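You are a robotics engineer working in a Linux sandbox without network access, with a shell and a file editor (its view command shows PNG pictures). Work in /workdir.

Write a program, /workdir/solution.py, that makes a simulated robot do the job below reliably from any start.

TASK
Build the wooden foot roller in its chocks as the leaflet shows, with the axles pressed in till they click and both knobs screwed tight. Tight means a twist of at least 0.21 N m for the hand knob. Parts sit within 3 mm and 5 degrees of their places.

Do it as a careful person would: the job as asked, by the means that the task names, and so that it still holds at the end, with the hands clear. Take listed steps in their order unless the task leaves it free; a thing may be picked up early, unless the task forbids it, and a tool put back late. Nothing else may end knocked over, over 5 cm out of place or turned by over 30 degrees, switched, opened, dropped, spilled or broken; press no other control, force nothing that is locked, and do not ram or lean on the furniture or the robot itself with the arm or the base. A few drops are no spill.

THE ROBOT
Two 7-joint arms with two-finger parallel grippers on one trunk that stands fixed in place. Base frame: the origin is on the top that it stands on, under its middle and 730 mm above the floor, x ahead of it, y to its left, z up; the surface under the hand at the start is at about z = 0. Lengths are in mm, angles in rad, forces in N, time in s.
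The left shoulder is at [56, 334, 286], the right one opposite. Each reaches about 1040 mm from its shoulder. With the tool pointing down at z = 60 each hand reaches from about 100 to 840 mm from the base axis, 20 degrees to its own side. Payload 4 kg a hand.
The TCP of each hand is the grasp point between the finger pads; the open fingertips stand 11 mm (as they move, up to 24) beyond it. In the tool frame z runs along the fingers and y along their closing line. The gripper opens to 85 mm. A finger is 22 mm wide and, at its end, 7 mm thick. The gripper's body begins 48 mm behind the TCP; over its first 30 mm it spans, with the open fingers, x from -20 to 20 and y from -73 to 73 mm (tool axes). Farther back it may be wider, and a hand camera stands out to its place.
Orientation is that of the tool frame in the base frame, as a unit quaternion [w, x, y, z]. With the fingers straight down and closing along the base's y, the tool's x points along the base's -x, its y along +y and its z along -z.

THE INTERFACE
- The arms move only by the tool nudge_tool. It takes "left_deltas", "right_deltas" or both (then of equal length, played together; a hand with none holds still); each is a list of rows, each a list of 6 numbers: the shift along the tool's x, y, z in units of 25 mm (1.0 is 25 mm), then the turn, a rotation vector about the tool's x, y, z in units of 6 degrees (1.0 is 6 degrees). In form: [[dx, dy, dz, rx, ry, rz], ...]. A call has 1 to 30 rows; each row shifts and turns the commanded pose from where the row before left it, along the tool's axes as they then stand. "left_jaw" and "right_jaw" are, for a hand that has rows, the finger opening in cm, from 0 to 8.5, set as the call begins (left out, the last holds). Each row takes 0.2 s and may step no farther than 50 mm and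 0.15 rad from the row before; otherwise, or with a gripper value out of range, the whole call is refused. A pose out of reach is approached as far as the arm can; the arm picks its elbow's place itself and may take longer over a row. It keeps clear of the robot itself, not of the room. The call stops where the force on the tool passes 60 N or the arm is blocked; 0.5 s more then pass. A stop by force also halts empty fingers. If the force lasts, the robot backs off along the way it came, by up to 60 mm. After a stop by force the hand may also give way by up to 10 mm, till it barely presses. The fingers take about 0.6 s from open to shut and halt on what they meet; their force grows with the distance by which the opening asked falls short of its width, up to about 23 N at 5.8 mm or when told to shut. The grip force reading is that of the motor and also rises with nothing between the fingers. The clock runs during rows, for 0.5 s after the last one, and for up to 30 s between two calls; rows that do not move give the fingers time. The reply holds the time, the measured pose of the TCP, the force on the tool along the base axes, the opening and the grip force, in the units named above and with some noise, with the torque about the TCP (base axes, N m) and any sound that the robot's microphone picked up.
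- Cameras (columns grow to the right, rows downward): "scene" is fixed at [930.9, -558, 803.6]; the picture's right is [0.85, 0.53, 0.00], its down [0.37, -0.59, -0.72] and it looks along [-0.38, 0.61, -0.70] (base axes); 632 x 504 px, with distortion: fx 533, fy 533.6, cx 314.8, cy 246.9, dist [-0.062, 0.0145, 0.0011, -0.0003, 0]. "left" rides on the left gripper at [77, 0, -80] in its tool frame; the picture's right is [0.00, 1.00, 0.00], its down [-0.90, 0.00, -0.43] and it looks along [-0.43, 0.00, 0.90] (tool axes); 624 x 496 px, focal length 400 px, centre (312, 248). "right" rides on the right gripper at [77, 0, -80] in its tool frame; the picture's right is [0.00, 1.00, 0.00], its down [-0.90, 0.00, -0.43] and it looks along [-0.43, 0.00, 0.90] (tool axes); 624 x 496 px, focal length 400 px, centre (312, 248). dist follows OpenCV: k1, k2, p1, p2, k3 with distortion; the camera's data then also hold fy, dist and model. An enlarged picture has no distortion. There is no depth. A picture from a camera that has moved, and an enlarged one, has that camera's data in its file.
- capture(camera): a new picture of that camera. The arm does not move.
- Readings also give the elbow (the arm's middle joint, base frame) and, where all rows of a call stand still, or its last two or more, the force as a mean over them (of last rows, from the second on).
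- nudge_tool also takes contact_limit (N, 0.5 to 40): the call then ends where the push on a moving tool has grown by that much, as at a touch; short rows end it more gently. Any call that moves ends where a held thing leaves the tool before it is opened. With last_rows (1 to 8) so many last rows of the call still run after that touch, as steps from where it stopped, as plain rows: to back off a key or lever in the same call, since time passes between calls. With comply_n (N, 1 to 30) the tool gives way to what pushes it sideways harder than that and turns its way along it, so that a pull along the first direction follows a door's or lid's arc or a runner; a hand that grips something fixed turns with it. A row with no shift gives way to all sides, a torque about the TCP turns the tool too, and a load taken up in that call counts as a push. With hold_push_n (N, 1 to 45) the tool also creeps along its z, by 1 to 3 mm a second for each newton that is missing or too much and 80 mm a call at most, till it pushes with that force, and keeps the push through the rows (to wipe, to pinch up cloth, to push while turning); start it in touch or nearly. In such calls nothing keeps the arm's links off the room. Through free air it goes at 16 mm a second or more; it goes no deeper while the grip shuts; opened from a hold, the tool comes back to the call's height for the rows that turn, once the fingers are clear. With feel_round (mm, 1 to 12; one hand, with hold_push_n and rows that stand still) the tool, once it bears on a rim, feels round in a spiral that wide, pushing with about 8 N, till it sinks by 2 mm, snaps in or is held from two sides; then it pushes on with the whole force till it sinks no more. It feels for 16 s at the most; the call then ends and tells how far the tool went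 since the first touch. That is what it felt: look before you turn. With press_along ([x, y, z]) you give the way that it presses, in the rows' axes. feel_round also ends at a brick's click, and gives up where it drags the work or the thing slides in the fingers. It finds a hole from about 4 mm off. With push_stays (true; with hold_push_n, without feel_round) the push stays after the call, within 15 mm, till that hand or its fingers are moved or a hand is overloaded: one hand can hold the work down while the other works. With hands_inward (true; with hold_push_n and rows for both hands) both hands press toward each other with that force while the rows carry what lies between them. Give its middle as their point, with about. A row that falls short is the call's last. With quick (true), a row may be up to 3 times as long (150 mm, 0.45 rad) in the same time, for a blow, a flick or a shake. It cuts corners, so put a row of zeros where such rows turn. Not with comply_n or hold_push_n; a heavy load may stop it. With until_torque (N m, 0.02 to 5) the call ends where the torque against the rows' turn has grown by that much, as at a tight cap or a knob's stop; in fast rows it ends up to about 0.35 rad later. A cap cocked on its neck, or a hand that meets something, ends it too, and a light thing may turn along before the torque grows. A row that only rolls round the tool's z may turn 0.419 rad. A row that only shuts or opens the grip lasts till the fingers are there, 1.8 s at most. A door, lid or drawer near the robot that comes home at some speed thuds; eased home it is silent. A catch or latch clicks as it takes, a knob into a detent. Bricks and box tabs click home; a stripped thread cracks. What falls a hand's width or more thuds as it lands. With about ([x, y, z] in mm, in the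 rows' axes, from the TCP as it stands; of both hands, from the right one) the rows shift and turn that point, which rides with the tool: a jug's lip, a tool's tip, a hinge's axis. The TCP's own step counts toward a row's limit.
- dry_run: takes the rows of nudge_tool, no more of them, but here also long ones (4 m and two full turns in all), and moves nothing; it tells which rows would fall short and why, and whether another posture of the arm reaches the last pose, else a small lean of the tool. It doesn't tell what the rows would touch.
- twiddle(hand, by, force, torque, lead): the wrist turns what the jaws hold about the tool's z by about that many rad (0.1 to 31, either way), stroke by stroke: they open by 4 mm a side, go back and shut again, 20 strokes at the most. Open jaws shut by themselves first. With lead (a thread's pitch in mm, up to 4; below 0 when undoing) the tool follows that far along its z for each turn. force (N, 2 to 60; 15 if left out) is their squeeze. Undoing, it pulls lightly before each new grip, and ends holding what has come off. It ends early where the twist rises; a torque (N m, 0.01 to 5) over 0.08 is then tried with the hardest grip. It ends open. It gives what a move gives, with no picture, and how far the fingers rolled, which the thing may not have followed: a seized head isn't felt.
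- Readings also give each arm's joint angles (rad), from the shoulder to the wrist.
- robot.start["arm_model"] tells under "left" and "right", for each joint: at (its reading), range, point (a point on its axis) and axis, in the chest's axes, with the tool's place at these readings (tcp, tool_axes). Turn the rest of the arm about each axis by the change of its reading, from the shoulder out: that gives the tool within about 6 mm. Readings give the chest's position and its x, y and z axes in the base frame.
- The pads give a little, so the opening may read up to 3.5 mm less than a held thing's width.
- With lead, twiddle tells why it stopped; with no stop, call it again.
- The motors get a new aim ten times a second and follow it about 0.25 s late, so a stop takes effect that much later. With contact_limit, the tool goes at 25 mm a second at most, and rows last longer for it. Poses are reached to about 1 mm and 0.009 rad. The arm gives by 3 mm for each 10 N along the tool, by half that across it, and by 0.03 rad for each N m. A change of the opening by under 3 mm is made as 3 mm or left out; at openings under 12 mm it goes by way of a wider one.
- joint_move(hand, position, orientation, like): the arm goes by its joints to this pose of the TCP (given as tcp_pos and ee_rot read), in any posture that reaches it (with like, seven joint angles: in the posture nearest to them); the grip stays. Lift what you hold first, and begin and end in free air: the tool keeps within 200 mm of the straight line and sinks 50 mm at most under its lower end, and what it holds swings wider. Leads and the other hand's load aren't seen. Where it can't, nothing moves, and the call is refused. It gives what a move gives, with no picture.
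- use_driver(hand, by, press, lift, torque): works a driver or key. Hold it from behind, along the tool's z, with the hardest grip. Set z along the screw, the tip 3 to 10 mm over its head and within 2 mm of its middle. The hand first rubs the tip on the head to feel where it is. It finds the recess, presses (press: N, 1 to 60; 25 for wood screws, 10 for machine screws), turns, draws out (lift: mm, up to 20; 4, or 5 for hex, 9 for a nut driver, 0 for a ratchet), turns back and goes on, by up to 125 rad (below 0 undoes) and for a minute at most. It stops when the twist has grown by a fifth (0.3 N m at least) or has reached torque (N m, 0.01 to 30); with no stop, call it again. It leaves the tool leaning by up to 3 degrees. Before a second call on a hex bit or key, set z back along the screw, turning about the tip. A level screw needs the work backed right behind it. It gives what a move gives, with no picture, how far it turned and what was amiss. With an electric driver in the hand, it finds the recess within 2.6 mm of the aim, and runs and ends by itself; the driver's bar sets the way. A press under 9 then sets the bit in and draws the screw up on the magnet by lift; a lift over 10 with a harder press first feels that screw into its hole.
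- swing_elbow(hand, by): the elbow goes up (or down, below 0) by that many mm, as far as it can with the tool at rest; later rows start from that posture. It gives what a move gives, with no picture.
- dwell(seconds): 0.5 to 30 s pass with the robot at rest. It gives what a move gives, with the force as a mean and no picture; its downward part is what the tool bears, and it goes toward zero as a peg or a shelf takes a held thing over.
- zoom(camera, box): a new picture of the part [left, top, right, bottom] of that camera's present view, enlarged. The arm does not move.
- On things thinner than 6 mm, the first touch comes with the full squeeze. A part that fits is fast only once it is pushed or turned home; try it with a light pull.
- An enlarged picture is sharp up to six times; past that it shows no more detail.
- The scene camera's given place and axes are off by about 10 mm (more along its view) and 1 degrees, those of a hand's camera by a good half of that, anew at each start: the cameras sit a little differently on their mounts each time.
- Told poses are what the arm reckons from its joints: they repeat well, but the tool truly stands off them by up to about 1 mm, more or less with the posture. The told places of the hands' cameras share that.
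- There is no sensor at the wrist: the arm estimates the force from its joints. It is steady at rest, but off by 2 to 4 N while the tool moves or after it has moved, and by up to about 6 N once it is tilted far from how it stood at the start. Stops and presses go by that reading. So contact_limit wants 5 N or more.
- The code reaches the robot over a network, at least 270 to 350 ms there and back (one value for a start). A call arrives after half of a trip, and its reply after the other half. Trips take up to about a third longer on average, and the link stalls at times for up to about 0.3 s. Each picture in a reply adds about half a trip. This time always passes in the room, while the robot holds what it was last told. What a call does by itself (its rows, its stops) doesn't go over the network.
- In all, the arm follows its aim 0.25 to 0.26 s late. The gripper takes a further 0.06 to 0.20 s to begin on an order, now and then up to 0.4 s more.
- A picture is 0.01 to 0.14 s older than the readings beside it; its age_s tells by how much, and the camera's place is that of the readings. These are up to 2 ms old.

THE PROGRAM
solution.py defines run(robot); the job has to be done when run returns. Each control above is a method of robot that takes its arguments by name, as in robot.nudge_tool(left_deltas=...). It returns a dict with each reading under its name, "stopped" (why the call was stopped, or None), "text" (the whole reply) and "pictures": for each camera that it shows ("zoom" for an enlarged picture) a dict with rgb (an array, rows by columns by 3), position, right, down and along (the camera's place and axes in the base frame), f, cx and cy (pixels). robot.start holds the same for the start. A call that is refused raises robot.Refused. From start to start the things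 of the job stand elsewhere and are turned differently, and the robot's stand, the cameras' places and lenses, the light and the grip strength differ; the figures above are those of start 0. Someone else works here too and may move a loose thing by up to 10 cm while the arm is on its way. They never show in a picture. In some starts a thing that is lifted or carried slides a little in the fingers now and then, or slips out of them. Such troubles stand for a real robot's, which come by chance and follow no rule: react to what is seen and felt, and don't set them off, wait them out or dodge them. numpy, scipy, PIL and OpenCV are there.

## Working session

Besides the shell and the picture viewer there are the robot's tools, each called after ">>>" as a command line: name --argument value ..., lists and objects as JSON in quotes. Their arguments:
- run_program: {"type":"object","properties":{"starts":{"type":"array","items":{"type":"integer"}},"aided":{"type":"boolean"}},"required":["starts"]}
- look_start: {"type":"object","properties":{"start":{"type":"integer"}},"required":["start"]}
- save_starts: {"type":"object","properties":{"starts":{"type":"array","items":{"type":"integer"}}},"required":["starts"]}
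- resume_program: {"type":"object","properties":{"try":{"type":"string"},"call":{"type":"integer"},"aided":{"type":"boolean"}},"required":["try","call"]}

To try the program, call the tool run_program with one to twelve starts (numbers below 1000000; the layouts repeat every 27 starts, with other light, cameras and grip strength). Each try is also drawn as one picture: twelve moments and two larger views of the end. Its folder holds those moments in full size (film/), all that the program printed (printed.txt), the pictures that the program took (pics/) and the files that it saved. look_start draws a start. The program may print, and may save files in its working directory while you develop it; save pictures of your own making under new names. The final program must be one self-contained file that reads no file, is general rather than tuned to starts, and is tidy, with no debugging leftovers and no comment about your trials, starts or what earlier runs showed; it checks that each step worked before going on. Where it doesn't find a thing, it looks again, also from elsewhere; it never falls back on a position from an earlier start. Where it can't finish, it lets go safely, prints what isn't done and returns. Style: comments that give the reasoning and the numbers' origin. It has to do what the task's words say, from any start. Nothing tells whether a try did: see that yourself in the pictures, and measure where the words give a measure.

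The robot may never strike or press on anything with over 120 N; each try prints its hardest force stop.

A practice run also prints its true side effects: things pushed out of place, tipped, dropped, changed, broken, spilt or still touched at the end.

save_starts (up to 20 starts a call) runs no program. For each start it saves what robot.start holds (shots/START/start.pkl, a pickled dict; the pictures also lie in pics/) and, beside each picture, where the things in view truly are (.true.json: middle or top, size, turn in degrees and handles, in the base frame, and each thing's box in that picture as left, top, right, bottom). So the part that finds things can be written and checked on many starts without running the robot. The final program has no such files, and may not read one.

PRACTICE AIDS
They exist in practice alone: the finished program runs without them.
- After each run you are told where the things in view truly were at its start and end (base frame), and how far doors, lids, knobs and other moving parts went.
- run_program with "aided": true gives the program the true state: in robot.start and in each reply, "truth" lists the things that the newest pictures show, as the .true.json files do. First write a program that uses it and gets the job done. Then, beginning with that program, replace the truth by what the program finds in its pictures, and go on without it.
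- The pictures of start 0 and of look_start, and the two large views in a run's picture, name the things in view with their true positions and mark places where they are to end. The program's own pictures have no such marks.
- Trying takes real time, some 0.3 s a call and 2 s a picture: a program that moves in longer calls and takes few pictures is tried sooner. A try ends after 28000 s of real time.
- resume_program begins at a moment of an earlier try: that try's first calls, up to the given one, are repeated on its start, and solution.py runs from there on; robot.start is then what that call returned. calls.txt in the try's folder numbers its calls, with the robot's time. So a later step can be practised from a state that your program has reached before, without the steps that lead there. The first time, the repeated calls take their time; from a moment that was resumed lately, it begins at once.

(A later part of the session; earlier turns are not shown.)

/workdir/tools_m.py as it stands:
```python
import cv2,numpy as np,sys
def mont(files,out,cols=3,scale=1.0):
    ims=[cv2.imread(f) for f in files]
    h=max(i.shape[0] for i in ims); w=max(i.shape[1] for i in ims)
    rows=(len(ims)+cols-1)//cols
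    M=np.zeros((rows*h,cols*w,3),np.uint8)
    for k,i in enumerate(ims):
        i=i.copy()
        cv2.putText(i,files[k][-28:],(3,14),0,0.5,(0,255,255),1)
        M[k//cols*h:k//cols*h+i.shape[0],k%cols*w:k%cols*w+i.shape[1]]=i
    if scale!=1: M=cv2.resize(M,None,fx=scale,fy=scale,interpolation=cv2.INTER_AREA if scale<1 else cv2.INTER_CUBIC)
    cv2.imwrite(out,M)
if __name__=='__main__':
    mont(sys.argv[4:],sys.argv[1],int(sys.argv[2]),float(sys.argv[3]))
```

View /workdir/tmp/a.png

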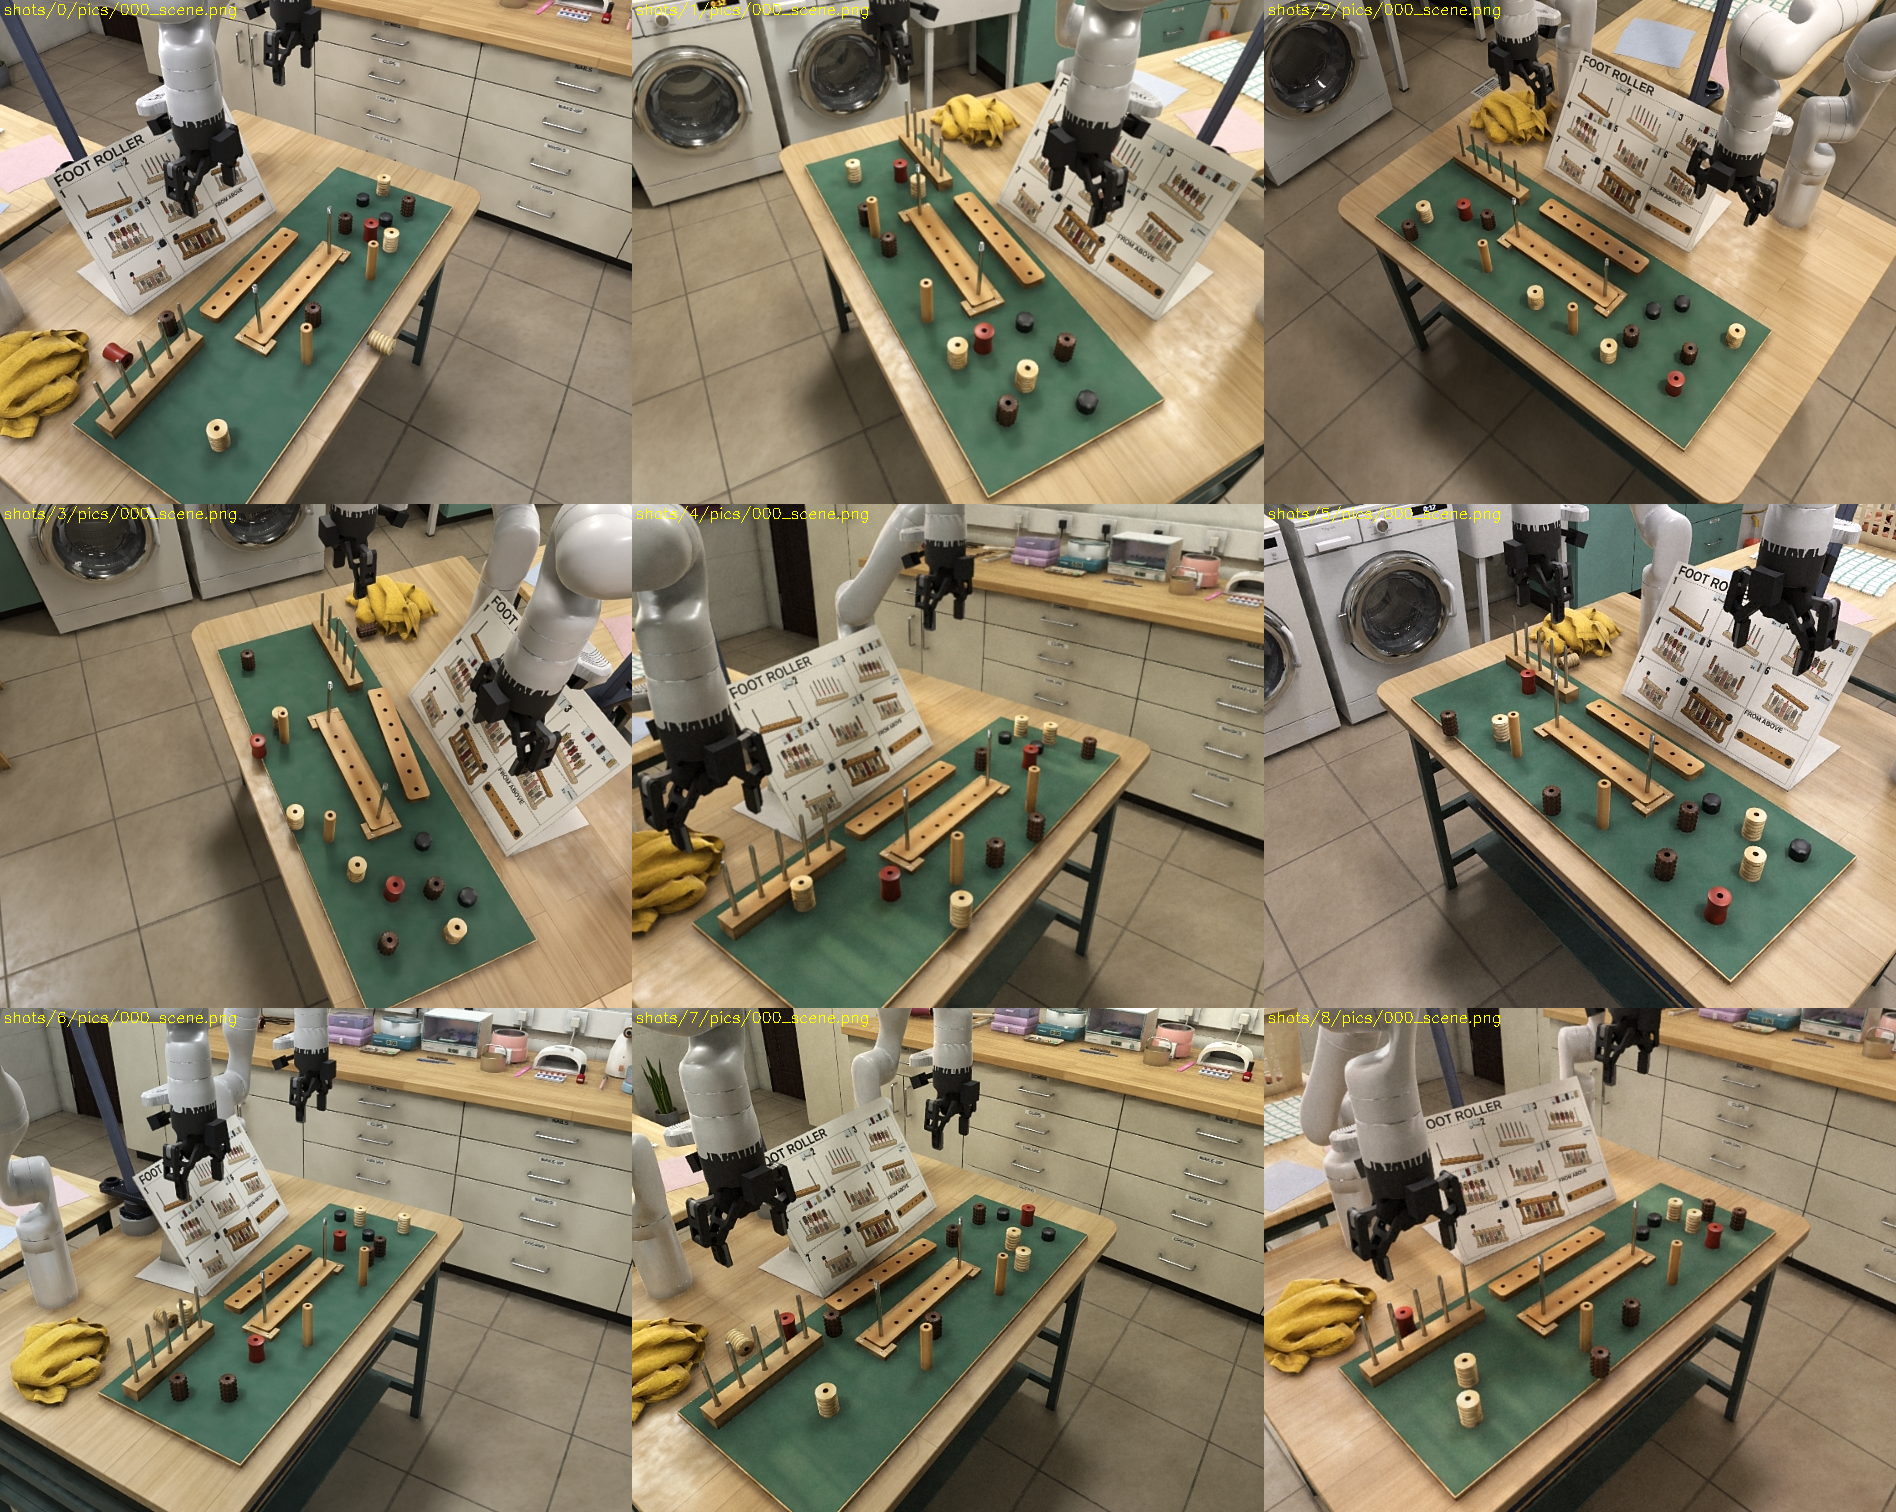

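View /workdir/tmp/b.png

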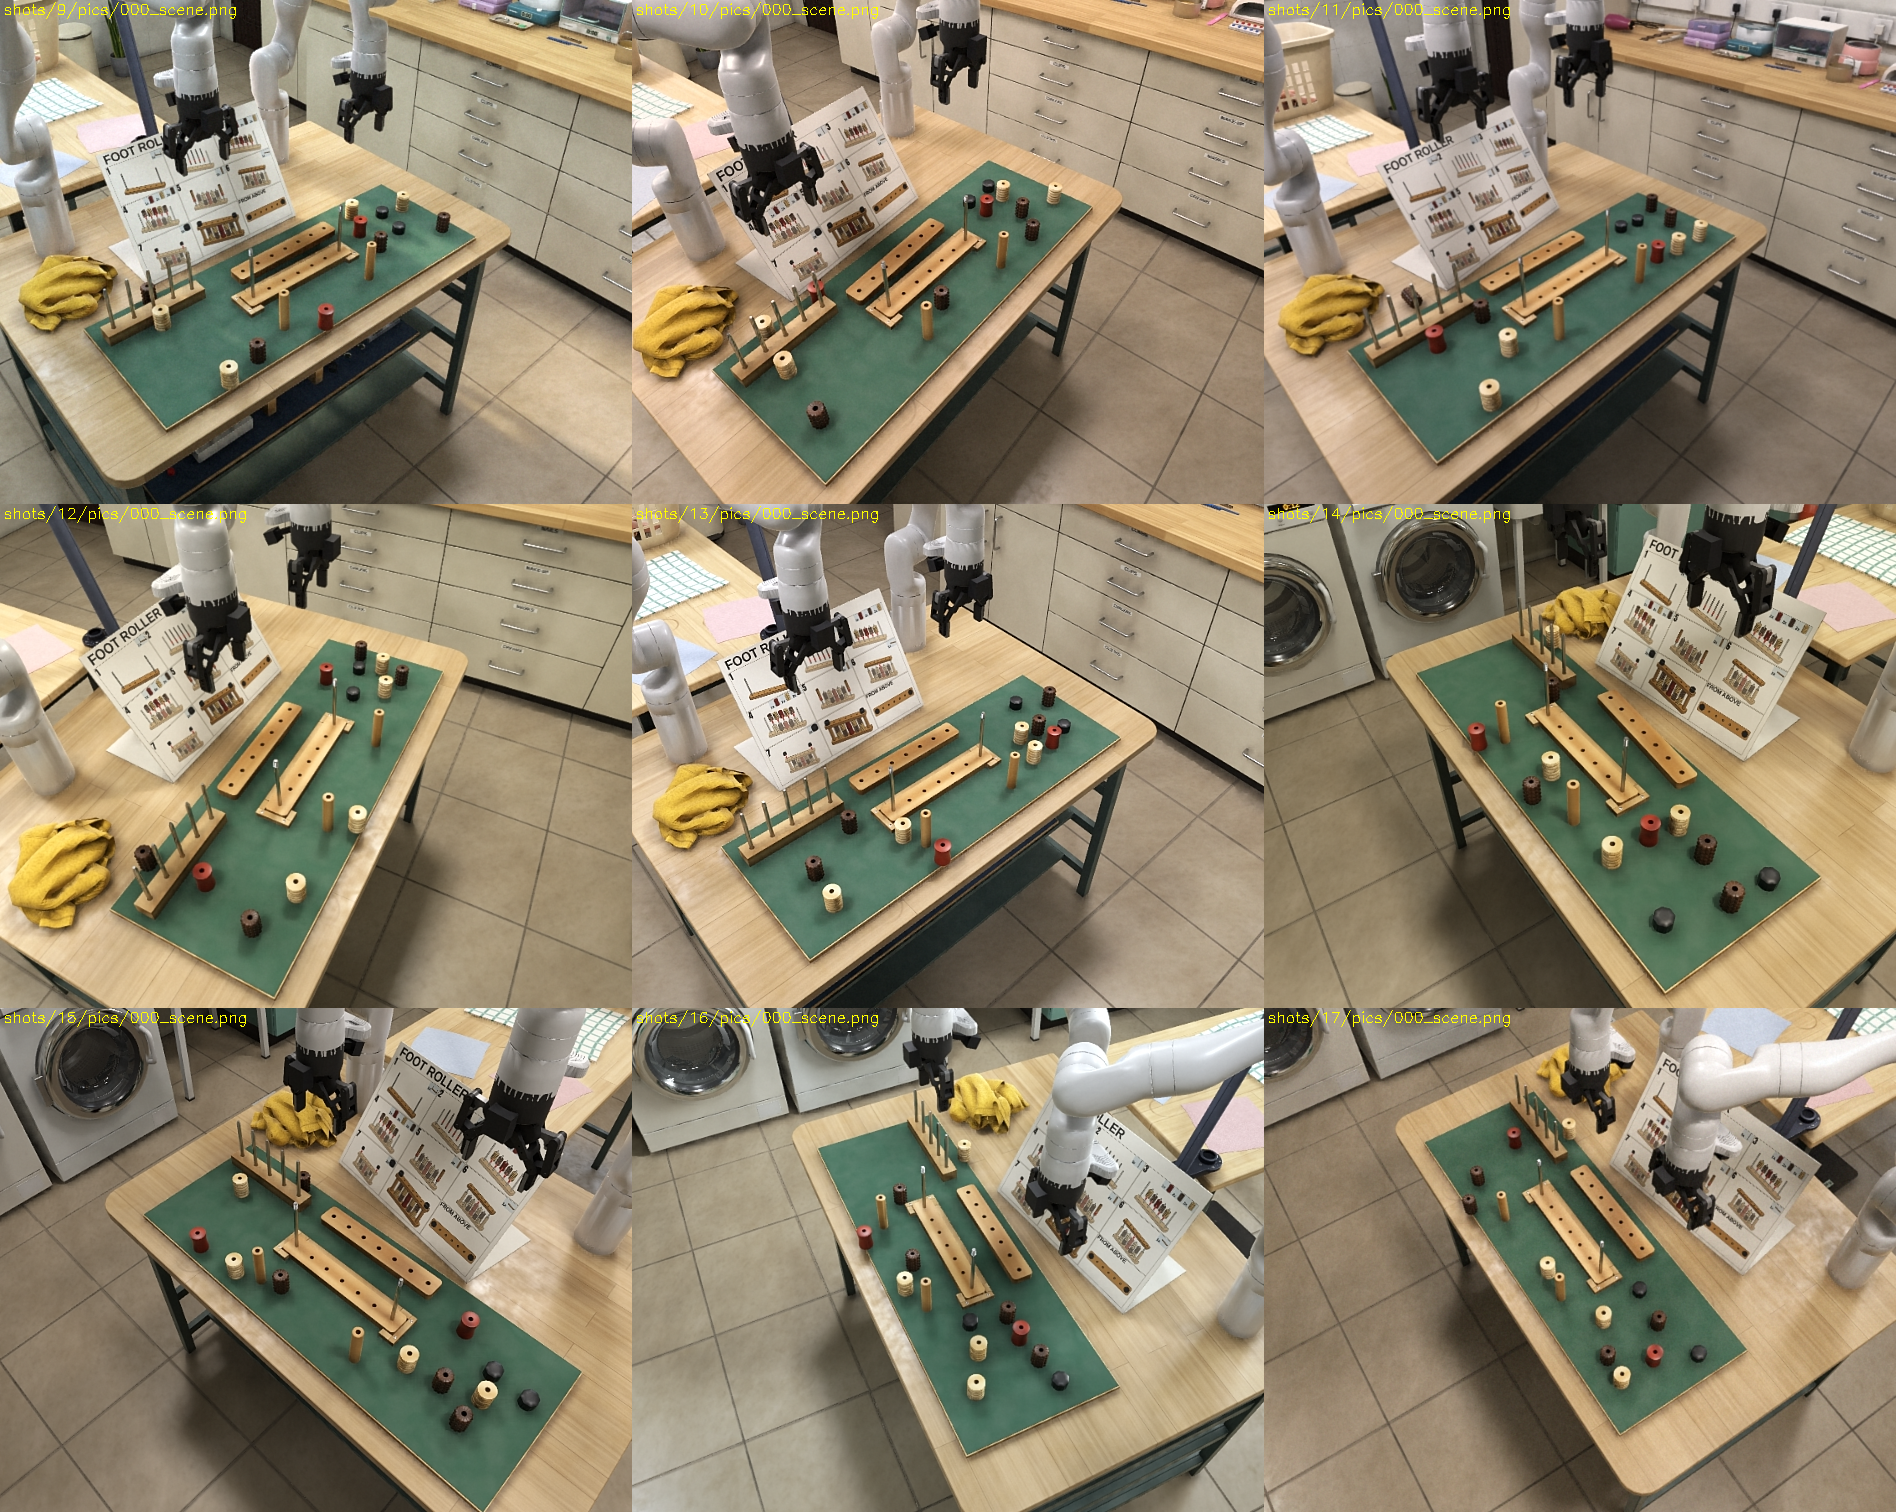

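View /workdir/tmp/c.png

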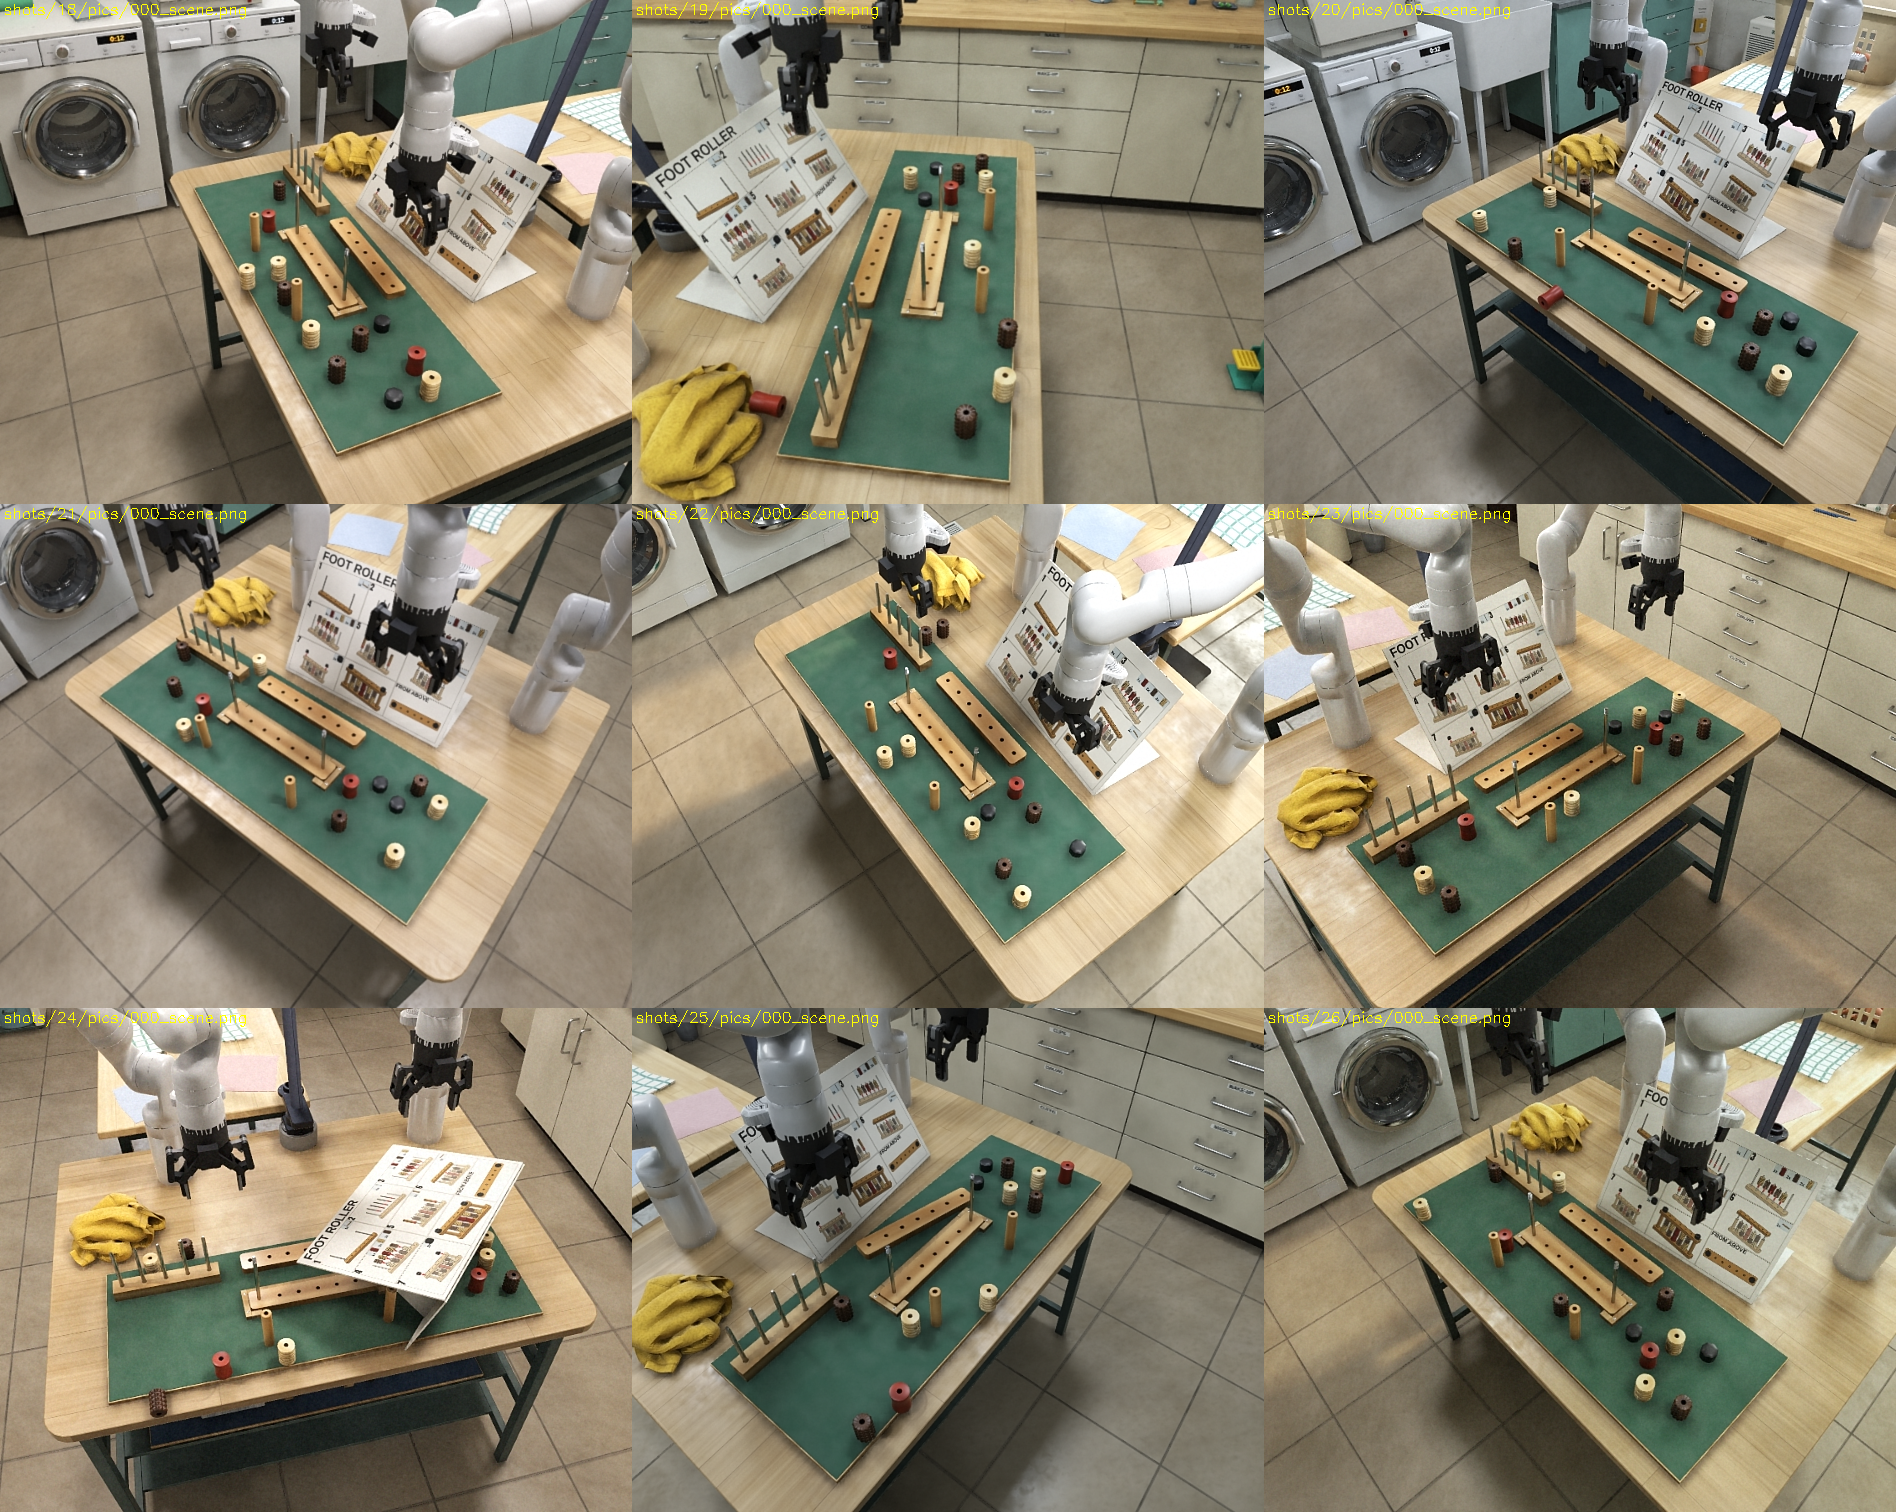

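```bash
cd /workdir; cat > tmp/t.py <<'E'
import json,glob
for s in range(0,40):
    th={}
    for c in ['scene','left','right']:
        for t in json.load(open(f'shots/{s}/pics/000_{c}.true.json'))['things']:
            th[(t['name'],tuple(t['centre']))]=t
    L=[]
    for (n,c),t in sorted(th.items()):
        if n=='axle': continue
        L.append(f"{n[:3]}({c[0]:.0f},{c[1]:.0f}"+(f",z{c[2]:.0f},T{t['tilt']},y{t['yaw']:.0f}" if (t['tilt'] or (c[2] not in(35,59,20))) else (f",y{t['yaw']:.0f}" if n[:3] in('sid',) else ''))+")")
    if s<29: print(s,' '.join(L))
E
python3 tmp/t.py
```

```text
0 rib(526,414) rib(601,-298) rib(628,245) rib(728,7,z15,T90,y90) sid(423,25,y90) spa(633,-95) spa(633,145) stu(381,-176) stu(518,242) stu(597,-18) stu(610,372) wai(340,-270,z15,T90,y90) wai(577,250)
1 rib(500,-276) rib(554,231) rib(605,-395) rib(628,145) sid(423,-75,y90) spa(633,-195) spa(633,45) stu(469,215) stu(611,267) stu(628,-135) stu(635,-239) wai(511,-345) wai(577,140)
2 rib(449,406) rib(620,-305) rib(631,44) rib(633,234) sid(423,25,y90) spa(633,-95) spa(633,145) stu(539,357) stu(545,-177) stu(579,248) stu(677,-290) wai(558,-239) wai(608,372)
3 rib(508,290) rib(615,129) rib(627,-236) rib(679,-8) sid(418,-102,y81) spa(633,-195) spa(633,45) stu(333,-430,z15,T90,y-91) stu(504,211) stu(620,266) stu(638,-422) wai(570,186) wai(692,-186)
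4 rib(464,449) rib(480,-227) rib(535,458) rib(687,-108) sid(423,75,y90) spa(633,-45) spa(633,195) stu(474,265) stu(636,449) stu(659,28) stu(679,129) wai(553,333) wai(570,-131)
5 rib(293,-394,z15,T90,y83) rib(414,216) rib(482,264) rib(574,-257) sid(373,-75,y90) spa(583,-195) spa(583,45) stu(481,136) stu(581,180) stu(624,-36) stu(641,-338) wai(434,-357) wai(580,277)
6 rib(335,-276,z15,T90,y-96) rib(381,-264) rib(501,290) rib(615,313) sid(445,-45,y-92) spa(633,-195) spa(633,45) stu(511,-436) stu(588,-393) stu(605,124) stu(611,178) wai(515,154) wai(570,-281)
7 rib(332,-352,z15,T90,y-96) rib(564,-357) rib(575,198) rib(628,145) sid(415,-52,y86) spa(633,-195) spa(633,45) stu(448,-231) stu(457,242) stu(460,128) stu(597,-128) wai(390,-287) wai(553,307)
8 rib(499,186) rib(548,-423) rib(556,176) rib(610,-464) sid(423,-125,y90) spa(633,-245) spa(633,-5) stu(553,237) stu(622,252) stu(645,-145) stu(684,-268) wai(385,-430) wai(620,157)
9 rib(438,279) rib(472,-278) rib(495,403) rib(681,-262) sid(447,59,y-89) spa(633,-95) spa(633,145) stu(393,-262) stu(577,237) stu(620,411) stu(667,-187) wai(504,243) wai(682,-28)
10 rib(394,-390) rib(489,-416) rib(501,238) rib(605,311) sid(451,-85,y93) spa(633,-195) spa(633,45) stu(574,214) stu(604,-120) stu(608,-441) stu(635,163) wai(403,-269) wai(504,166)
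11 rib(594,-185) rib(627,293) rib(633,376) rib(666,-280) sid(423,25,y90) spa(633,-95) spa(633,145) stu(329,-240,z15,T90,y-93) stu(465,399) stu(489,-170) stu(545,375) wai(492,-276) wai(613,233)
12 rib(553,285) rib(591,205) rib(644,-341) rib(680,-169) sid(423,-75,y90) spa(633,-195) spa(633,45) stu(382,-407) stu(485,311) stu(609,-427) stu(611,263) wai(447,188) wai(495,-392)
13 rib(546,264) rib(592,-119) rib(609,240) rib(631,-311) sid(423,25,y90) spa(633,-95) spa(633,145) stu(498,413) stu(505,-186) stu(553,315) stu(555,-300) wai(604,309) wai(682,-95)
14 rib(381,-323) rib(500,256) rib(607,33) rib(628,245) sid(408,50,y85) spa(633,-95) spa(633,145) stu(487,-155) stu(504,323) stu(530,408) stu(665,64) wai(553,245) wai(681,-111)
15 rib(503,-298) rib(545,351) rib(581,219) rib(655,-143) sid(423,25,y90) spa(633,-95) spa(633,145) stu(402,-207) stu(571,286) stu(605,346) stu(619,-53) wai(453,256) wai(662,-243)
16 rib(375,-319) rib(586,183) rib(626,254) rib(655,-13) sid(423,-75,y90) spa(633,-195) spa(633,45) stu(488,246) stu(498,135) stu(570,-250) stu(617,-63) wai(498,187) wai(687,-163)
17 rib(378,-325) rib(589,141) rib(624,-20) rib(631,268) sid(423,-75,y90) spa(633,-195) spa(633,45) stu(499,209) stu(628,215) stu(635,-320) stu(688,-258) wai(505,-372) wai(551,266)
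18 rib(498,411) rib(621,15) rib(635,218) rib(689,14) sid(423,25,y90) spa(633,-95) spa(633,145) stu(508,-274) stu(556,263) stu(628,315) stu(637,92) wai(491,351) wai(579,-158)
19 rib(446,234) rib(608,-22) rib(618,240) rib(678,-318) sid(423,-25,y90) spa(633,-145) spa(633,95) stu(553,265) stu(605,317) stu(627,-387) stu(680,-216) wai(334,-380,z15,T90,y84) wai(545,182)
20 rib(487,-282) rib(600,245) rib(606,395) rib(673,-325) sid(440,94,y-88) spa(633,-95) spa(633,145) stu(400,-246) stu(505,313) stu(595,334) stu(683,-186) wai(510,240) wai(719,-35,z15,T90,y-89)
21 rib(345,-252) rib(421,282) rib(559,270) rib(594,-246) sid(373,-75,y90) spa(583,-195) spa(583,45) stu(401,228) stu(427,-434) stu(522,-361) stu(564,148) wai(488,120) wai(518,-266)
22 rib(602,-98) rib(607,138) rib(617,308) rib(658,-104) sid(423,-75,y90) spa(633,-195) spa(633,45) stu(336,-338,z23,T0,y73) stu(390,-334) stu(484,185) stu(609,243) wai(478,119) wai(499,-325)
23 rib(503,189) rib(526,303) rib(568,-440) rib(604,-116) sid(423,-75,y90) spa(633,-195) spa(633,45) stu(491,-434) stu(627,177) stu(632,269) stu(634,-429) wai(514,-309) wai(569,175)
24 rib(394,-402) rib(502,305) rib(553,285) rib(677,-169) sid(423,-75,y90) spa(633,-195) spa(633,45) stu(354,-327,z23,T0,y28) stu(620,312) stu(716,-415,z15,T90,y91) wai(600,245) wai(678,-290)
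25 rib(555,164) rib(578,246) rib(608,-235) rib(684,-105) sid(440,-19,y76) spa(633,-195) spa(633,45) stu(490,-286) stu(501,236) stu(615,174) stu(677,-425) wai(619,305) wai(688,-353)
26 rib(384,-283) rib(517,191) rib(625,213) rib(675,-431) sid(423,-75,y90) spa(633,-195) spa(633,45) stu(457,116) stu(475,-419) stu(606,280) stu(616,-14) wai(573,177) wai(593,-220)
27 rib(526,414) rib(601,-298) rib(628,245) rib(728,7,z15,T90,y90) sid(423,25,y90) spa(633,-95) spa(633,145) stu(381,-176) stu(518,242) stu(597,-18) stu(610,372) wai(340,-270,z15,T90,y90) wai(577,250)
28 rib(500,-276) rib(554,231) rib(605,-395) rib(628,145) sid(423,-75,y90) spa(633,-195) spa(633,45) stu(469,215) stu(611,267) stu(628,-135) stu(635,-239) wai(511,-345) wai(577,140)
```

```bash
cd /workdir; cat > solution.py <<'E'
import numpy as np
from PIL import Image
def run(robot):
    def z(box,name,cam='scene'):
        r=robot.zoom(camera=cam,box=box)
        p=r['pictures']['zoom']
        print({k:(v if k!='rgb' else v.shape) for k,v in p.items()})
        Image.fromarray(p['rgb']).save(name+'.png')
    z([80,110,320,340],'all')
    for i in range(3):
        for j in range(3):
            x=100+j*65+i*10; y=185+i*42-j*22
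            z([x-10,y-10,x+95,y+74],f'p{i}{j}')
    r=robot.capture(camera='left')
    print(r['text'])
    print(r.keys())
    print(robot.start.get('truth'))
E
```

```text
(no output)
```

>>> run_program --starts '[4]' --aided true

```text
start 4: the program ran to its end; ended at 7 s after 11 calls; force stops 0; side effects: none; picture: runs/003_start4/film.png
truly, at the start (base frame, mm): ribbed roller middle [480.0, -227.0, 35.0], turned 79.0 degrees; studded roller middle [474.0, 265.0, 35.0], turned 98.0 degrees; waisted roller middle [553.0, 333.0, 35.0], turned -30.0 degrees; studded roller middle [659.0, 28.0, 35.0], turned 170.0 degrees; ribbed roller middle [535.0, 458.0, 35.0], turned 2.0 degrees; studded roller middle [679.0, 129.0, 35.0], turned 171.0 degrees; ribbed roller middle [687.0, -108.0, 35.0], turned -21.0 degrees; waisted roller middle [570.0, -131.0, 35.0], turned 134.0 degrees; ribbed roller middle [464.0, 449.0, 35.0], turned 91.0 degrees; studded roller middle [636.0, 449.0, 35.0], turned 142.0 degrees; spacer middle [633.0, -45.0, 59.0], turned 90.0 degrees; spacer middle [633.0, 195.0, 59.0], turned 90.0 degrees; side rail with holes middle [423.0, 75.0, 20.0], turned 90.0 degrees; axle middle [438.0, -315.0, 76.0], turned 90.0 degrees; axle middle [438.0, -270.0, 76.0], turned 90.0 degrees; axle middle [438.0, -225.0, 76.0], turned 90.0 degrees
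truly, at the end (base frame, mm): ribbed roller middle [480.0, -227.0, 35.0], turned 79.0 degrees; studded roller middle [474.0, 265.0, 35.0], turned 98.0 degrees; waisted roller middle [553.0, 333.0, 35.0], turned -30.0 degrees; studded roller middle [659.0, 28.0, 35.0], turned 170.0 degrees; ribbed roller middle [535.0, 458.0, 35.0], turned 2.0 degrees; studded roller middle [679.0, 129.0, 35.0], turned 171.0 degrees; ribbed roller middle [687.0, -108.0, 35.0], turned -21.0 degrees; waisted roller middle [570.0, -131.0, 35.0], turned 134.0 degrees; ribbed roller middle [464.0, 449.0, 35.0], turned 91.0 degrees; studded roller middle [636.0, 449.0, 35.0], turned 142.0 degrees; spacer middle [633.0, -45.0, 59.0], turned 90.0 degrees; spacer middle [633.0, 195.0, 59.0], turned 90.0 degrees; side rail with holes middle [423.0, 75.0, 20.0], turned 90.0 degrees; axle middle [438.0, -315.0, 76.0], turned 90.0 degrees; axle middle [438.0, -270.0, 76.0], turned 90.0 degrees; axle middle [438.0, -225.0, 76.0], turned 90.0 degrees
79.3,  630.1]), 'right': array([0.8044, 0.594 , 0.    ]), 'down': array([ 0.305 , -0.4131, -0.8581]), 'along': array([-0.5097,  0.6903, -0.5135]), 'f': 3327.6, 'cx': 450.0, 'cy': 191.6, 'age_s': 0.017, 'rgb': (504, 632, 3)}
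taken
dict_keys(['stopped', 'text', 'taken', 'truth', 'pictures'])
[{'name': 'ribbed roller', 'centre': [480.0, -227.0, 35.0], 'size': [32.0, 30.0, 46.0], 'yaw': 79.0, 'tilt': 0, 'foot_top_z': [12.0, 58.0]}, {'name': 'studded roller', 'centre': [474.0, 265.0, 35.0], 'size': [32.0, 30.0, 46.0], 'yaw': 98.0, 'tilt': 0, 'foot_top_z': [12.0, 58.0]}, {'name': 'waisted roller', 'centre': [553.0, 333.0, 35.0], 'size': [32.0, 30.0, 46.0], 'yaw': -30.0, 'tilt': 0, 'foot_top_z': [12.0, 58.0]}, {'name': 'studded roller', 'centre': [659.0, 28.0, 35.0], 'size': [32.0, 30.0, 46.0], 'yaw': 170.0, 'tilt': 0, 'foot_top_z': [12.0, 58.0]}, {'name': 'ribbed roller', 'centre': [535.0, 458.0, 35.0], 'size': [32.0, 30.0, 46.0], 'yaw': 2.0, 'tilt': 0, 'foot_top_z': [12.0, 58.0]}, {'name': 'studded roller', 'centre': [679.0, 129.0, 35.0], 'size': [32.0, 30.0, 46.0], 'yaw': 171.0, 'tilt': 0, 'foot_top_z': [12.0, 58.0]}, {'name': 'ribbed roller', 'centre': [687.0, -108.0, 35.0], 'size': [32.0, 30.0, 46.0], 'yaw': -21.0, 'tilt': 0, 'foot_top_z': [12.0, 58.0]}, {'name': 'waisted roller', 'centre': [570.0, -131.0, 35.0], 'size': [32.0, 30.0, 46.0], 'yaw': 134.0, 'tilt': 0, 'foot_top_z': [12.0, 58.0]}, {'name': 'ribbed roller', 'centre': [464.0, 449.0, 35.0], 'size': [32.0, 30.0, 46.0], 'yaw': 91.0, 'tilt': 0, 'foot_top_z': [12.0, 58.0]}, {'name': 'studded roller', 'centre': [636.0, 449.0, 35.0], 'size': [32.0, 30.0, 46.0], 'yaw': 142.0, 'tilt': 0, 'foot_top_z': [12.0, 58.0]}, {'name': 'spacer', 'centre': [633.0, -45.0, 59.0], 'size': [20.0, 20.0, 94.0], 'yaw': 90.0, 'tilt': 0, 'foot_top_z': [12.0, 106.0]}, {'name': 'spacer', 'centre': [633.0, 195.0, 59.0], 'size': [20.0, 20.0, 94.0], 'yaw': 90.0, 'tilt': 0, 'foot_top_z': [12.0, 106.0]}, {'name': 'side rail with holes', 'centre': [423.0, 75.0, 20.0],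 'size': [284.0, 46.0, 16.0], 'yaw': 90.0, 'tilt': 0, 'foot_top_z': [12.0, 28.0]}, {'name': 'axle', 'centre': [438.0, -315.0, 76.0], 'size': [8.0, 8.0, 120.0], 'yaw': 90.0, 'tilt': 0, 'foot_top_z': [16.0, 136.0]}, {'name': 'axle', 'centre': [438.0, -270.0, 76.0], 'size': [8.0, 8.0, 120.0], 'yaw': 90.0, 'tilt': 0, 'foot_top_z': [16.0, 136.0]}, {'name': 'axle', 'centre': [438.0, -225.0, 76.0], 'size': [8.0, 8.0, 120.0], 'yaw': 90.0, 'tilt': 0, 'foot_top_z': [16.0, 136.0]}]
```

```bash
cd /workdir; ls -R runs/003_start4 | head -60; cat runs/003_start4/calls.txt; cd runs/003_start4; python3 ../../tools_m.py ../../tmp/a.png 3 1 p00.png p01.png p02.png p10.png p11.png p12.png p20.png p21.png p22.png
```

```text
runs/003_start4:
all.png
calls.txt
film
film.png
p00.png
p01.png
p02.png
p10.png
p11.png
p12.png
p20.png
p21.png
p22.png
pics
printed.txt
solution.py

runs/003_start4/film:
00_0s.png
01_0s.png
02_0s.png
03_5s.png
04_5s.png
05_5s.png
06_5s.png
07_5s.png
08_5s.png
09_7s.png
10_7s.png
11_7s.png

runs/003_start4/pics:
000_left.json
000_left.png
000_right.json
000_right.png
000_scene.json
000_scene.png
001_zoom.json
001_zoom.png
002_zoom.json
002_zoom.png
003_zoom.json
003_zoom.png
004_zoom.json
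004_zoom.png
005_zoom.json
005_zoom.png
006_zoom.json
006_zoom.png
007_zoom.json
007_zoom.png
008_zoom.json
008_zoom.png
009_zoom.json
009_zoom.png
011_zoom.json
011_zoom.png
012_left.json
1 0.2 s zoom
2 0.8 s zoom
3 1.4 s zoom
4 2.0 s zoom
5 2.7 s zoom
6 3.3 s zoom
7 3.9 s zoom
8 4.5 s zoom
9 5.1 s zoom
10 5.8 s zoom
11 6.4 s capture
```

View /workdir/tmp/a.png

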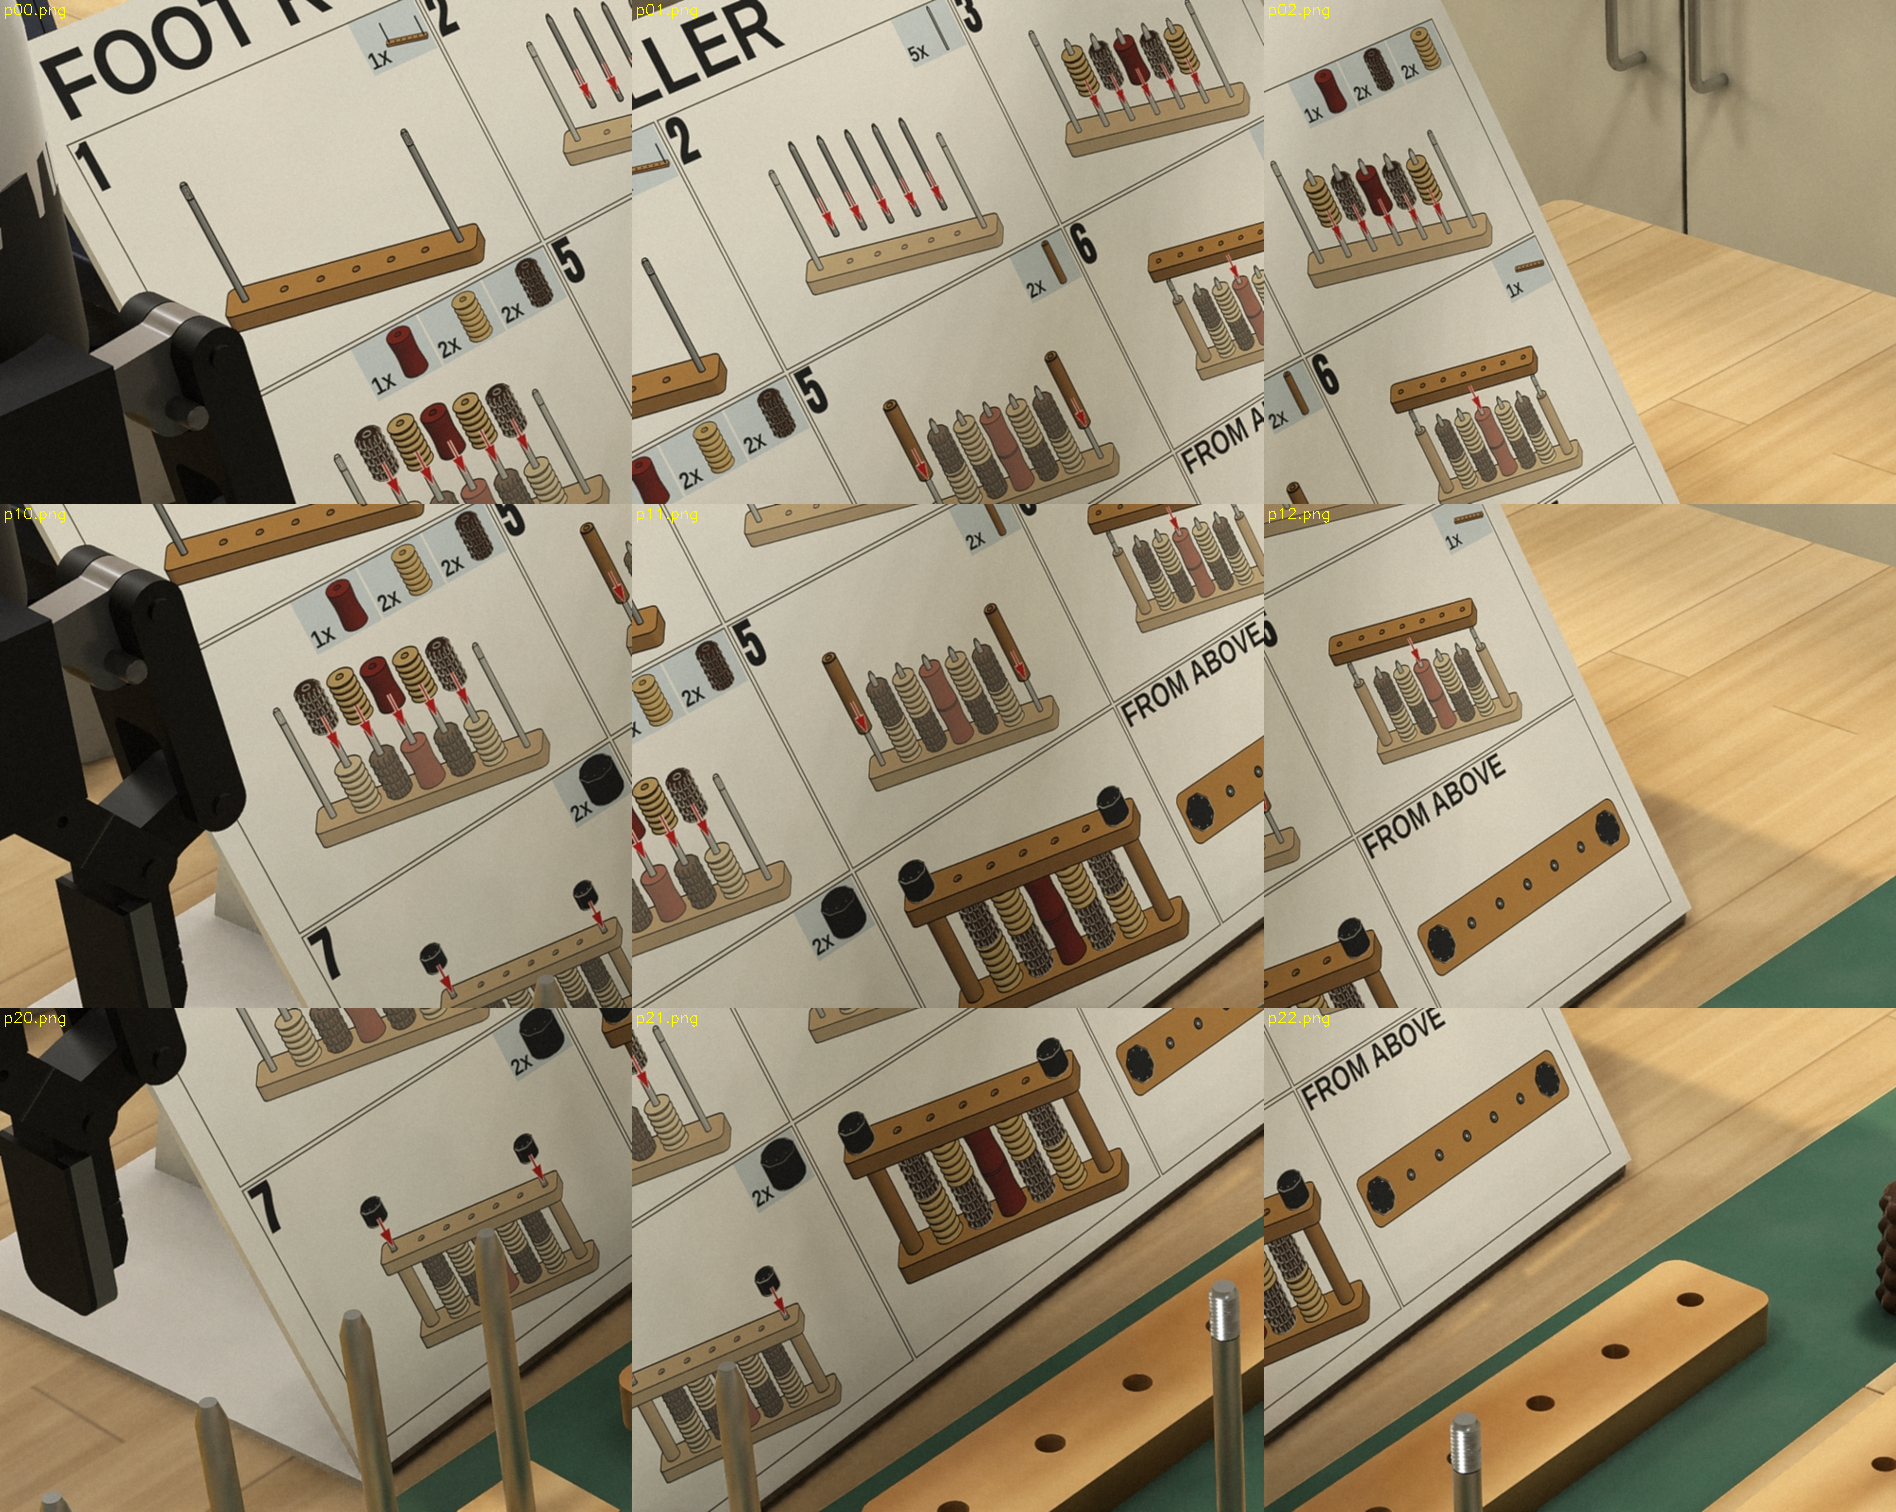

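```bash
cd /workdir; mkdir -p dev; cat > dev/base.py <<'E'
import numpy as np, cv2, pickle
from scipy.spatial.transform import Rotation as Rot
from PIL import Image
def quat_R(q): return Rot.from_quat([q[1],q[2],q[3],q[0]]).as_matrix()
def down(yaw, tilt=0.0):
    return Rot.from_euler('z',yaw,degrees=True).as_matrix()@np.diag([-1.,1,-1])@Rot.from_euler('y',tilt,degrees=True).as_matrix()
class X:
    def __init__(s,robot):
        s.r=robot; s.last=dict(robot.start); s.log=[]
    def pose(s,h): return np.array(s.last[h+'_tcp_pos'],float), quat_R(s.last[h+'_ee_rot'])
    def call(s,name,show=True,**k):
        r=getattr(s.r,name)(**k)
        s.last.update({a:b for a,b in r.items() if a not in('pictures',)})
        s.reply=r
        return r
    def rows(s,h,p,R,step=40,astep=0.14):
        p0,R0=s.pose(h); p=np.array(p,float)
        rv=Rot.from_matrix(R0.T@R).as_rotvec()
        n=int(max(1,np.ceil(np.linalg.norm(p-p0)/step),np.ceil(np.linalg.norm(rv)/astep)))
        out=[];Rc=R0
        for i in range(n):
            out.append(list(Rc.T@(p-p0)/n/25)+list(np.degrees(rv/n)/6))
            Rc=Rc@Rot.from_rotvec(rv/n).as_matrix()
        return [[float(v) for v in r] for r in out]
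    def go(s,h,p,R=None,jaw=None,step=40,hold=0,**k):
        if R is None: R=s.pose(h)[1]
        rows=s.rows(h,p,R,step)+[[0]*6]*hold
        for i in range(0,len(rows),30):
            kk=dict(k); kk[h+'_deltas']=rows[i:i+30]
            if jaw is not None: kk[h+'_jaw']=jaw/10
            r=s.call('nudge_tool',**kk)
        s.rep(h,'go %s'%np.round(p,1))
        return r
    def rep(s,h,tag=''):
        L=s.last
        extra=[l for l in L['text'].split('\n') if not l.startswith(('left_','right_','chest','time'))]
        print(f"{L['time']:.1f} {h} {tag} -> {L[h+'_tcp_pos']} F{L[h+'_ft_force']} M{L[h+'_moment']} gap {L[h+'_finger_gap']} g{L[h+'_grasp_force']} stop={L['stopped']} {extra} pics={list(s.reply.get('pictures',{}))}")
    def snap(s,cam,name,box=None):
        r=s.call('capture',camera=cam) if box is None else s.call('zoom',camera=cam,box=[int(b) for b in box])
        p=r['pictures'][cam if box is None else 'zoom']
        Image.fromarray(p['rgb']).save(name+'.png')
        d={k:v for k,v in p.items() if k!='rgb'}
        d['state']={k:v for k,v in s.last.items() if k not in('pictures','text')}
        pickle.dump(d,open(name+'.pkl','wb'))
        return p
E
cat > dev/e1.py <<'E'
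def run(robot):
    x=X(robot)
    r=x.go('right',[500,-100,300],down(0))
    print(r['text']); print(r.keys())
    x.go('left',[450,400,330],down(0))
    x.go('right',[530,-60,250],down(0),hold=2); x.snap('right','a1')
    x.go('right',[530,75,250],down(0),hold=2); x.snap('right','a2')
    x.snap('right','a2z',[200,150,424,330])
    x.go('right',[530,75,230],down(90),hold=2); x.snap('right','a3')
    print(x.last['right_joint angles'])
    x.go('right',[530,-50,230],down(90),hold=2); x.snap('right','a4')
    x.go('right',[530,-50,230],down(0),hold=2); x.snap('right','a5')
    x.go('right',[530,-50,230],down(-90),hold=2); x.snap('right','a6')
    print(x.last['right_joint angles'])
    x.go('right',[440,-230,220],down(0),hold=2); x.snap('right','a7')
    x.go('right',[440,-230,220],down(0),jaw=0,hold=5); x.snap('right','a8')
    x.snap('scene','s1')
    x.go('left',[520,370,160],down(0),hold=2); x.snap('left','b1')
    x.go('left',[520,370,160],down(90),hold=2); x.snap('left','b2')
    print(x.last['left_joint angles'])
    x.snap('scene','s2')
E
cat dev/base.py dev/e1.py > solution.py
```

```text
(no output)
```

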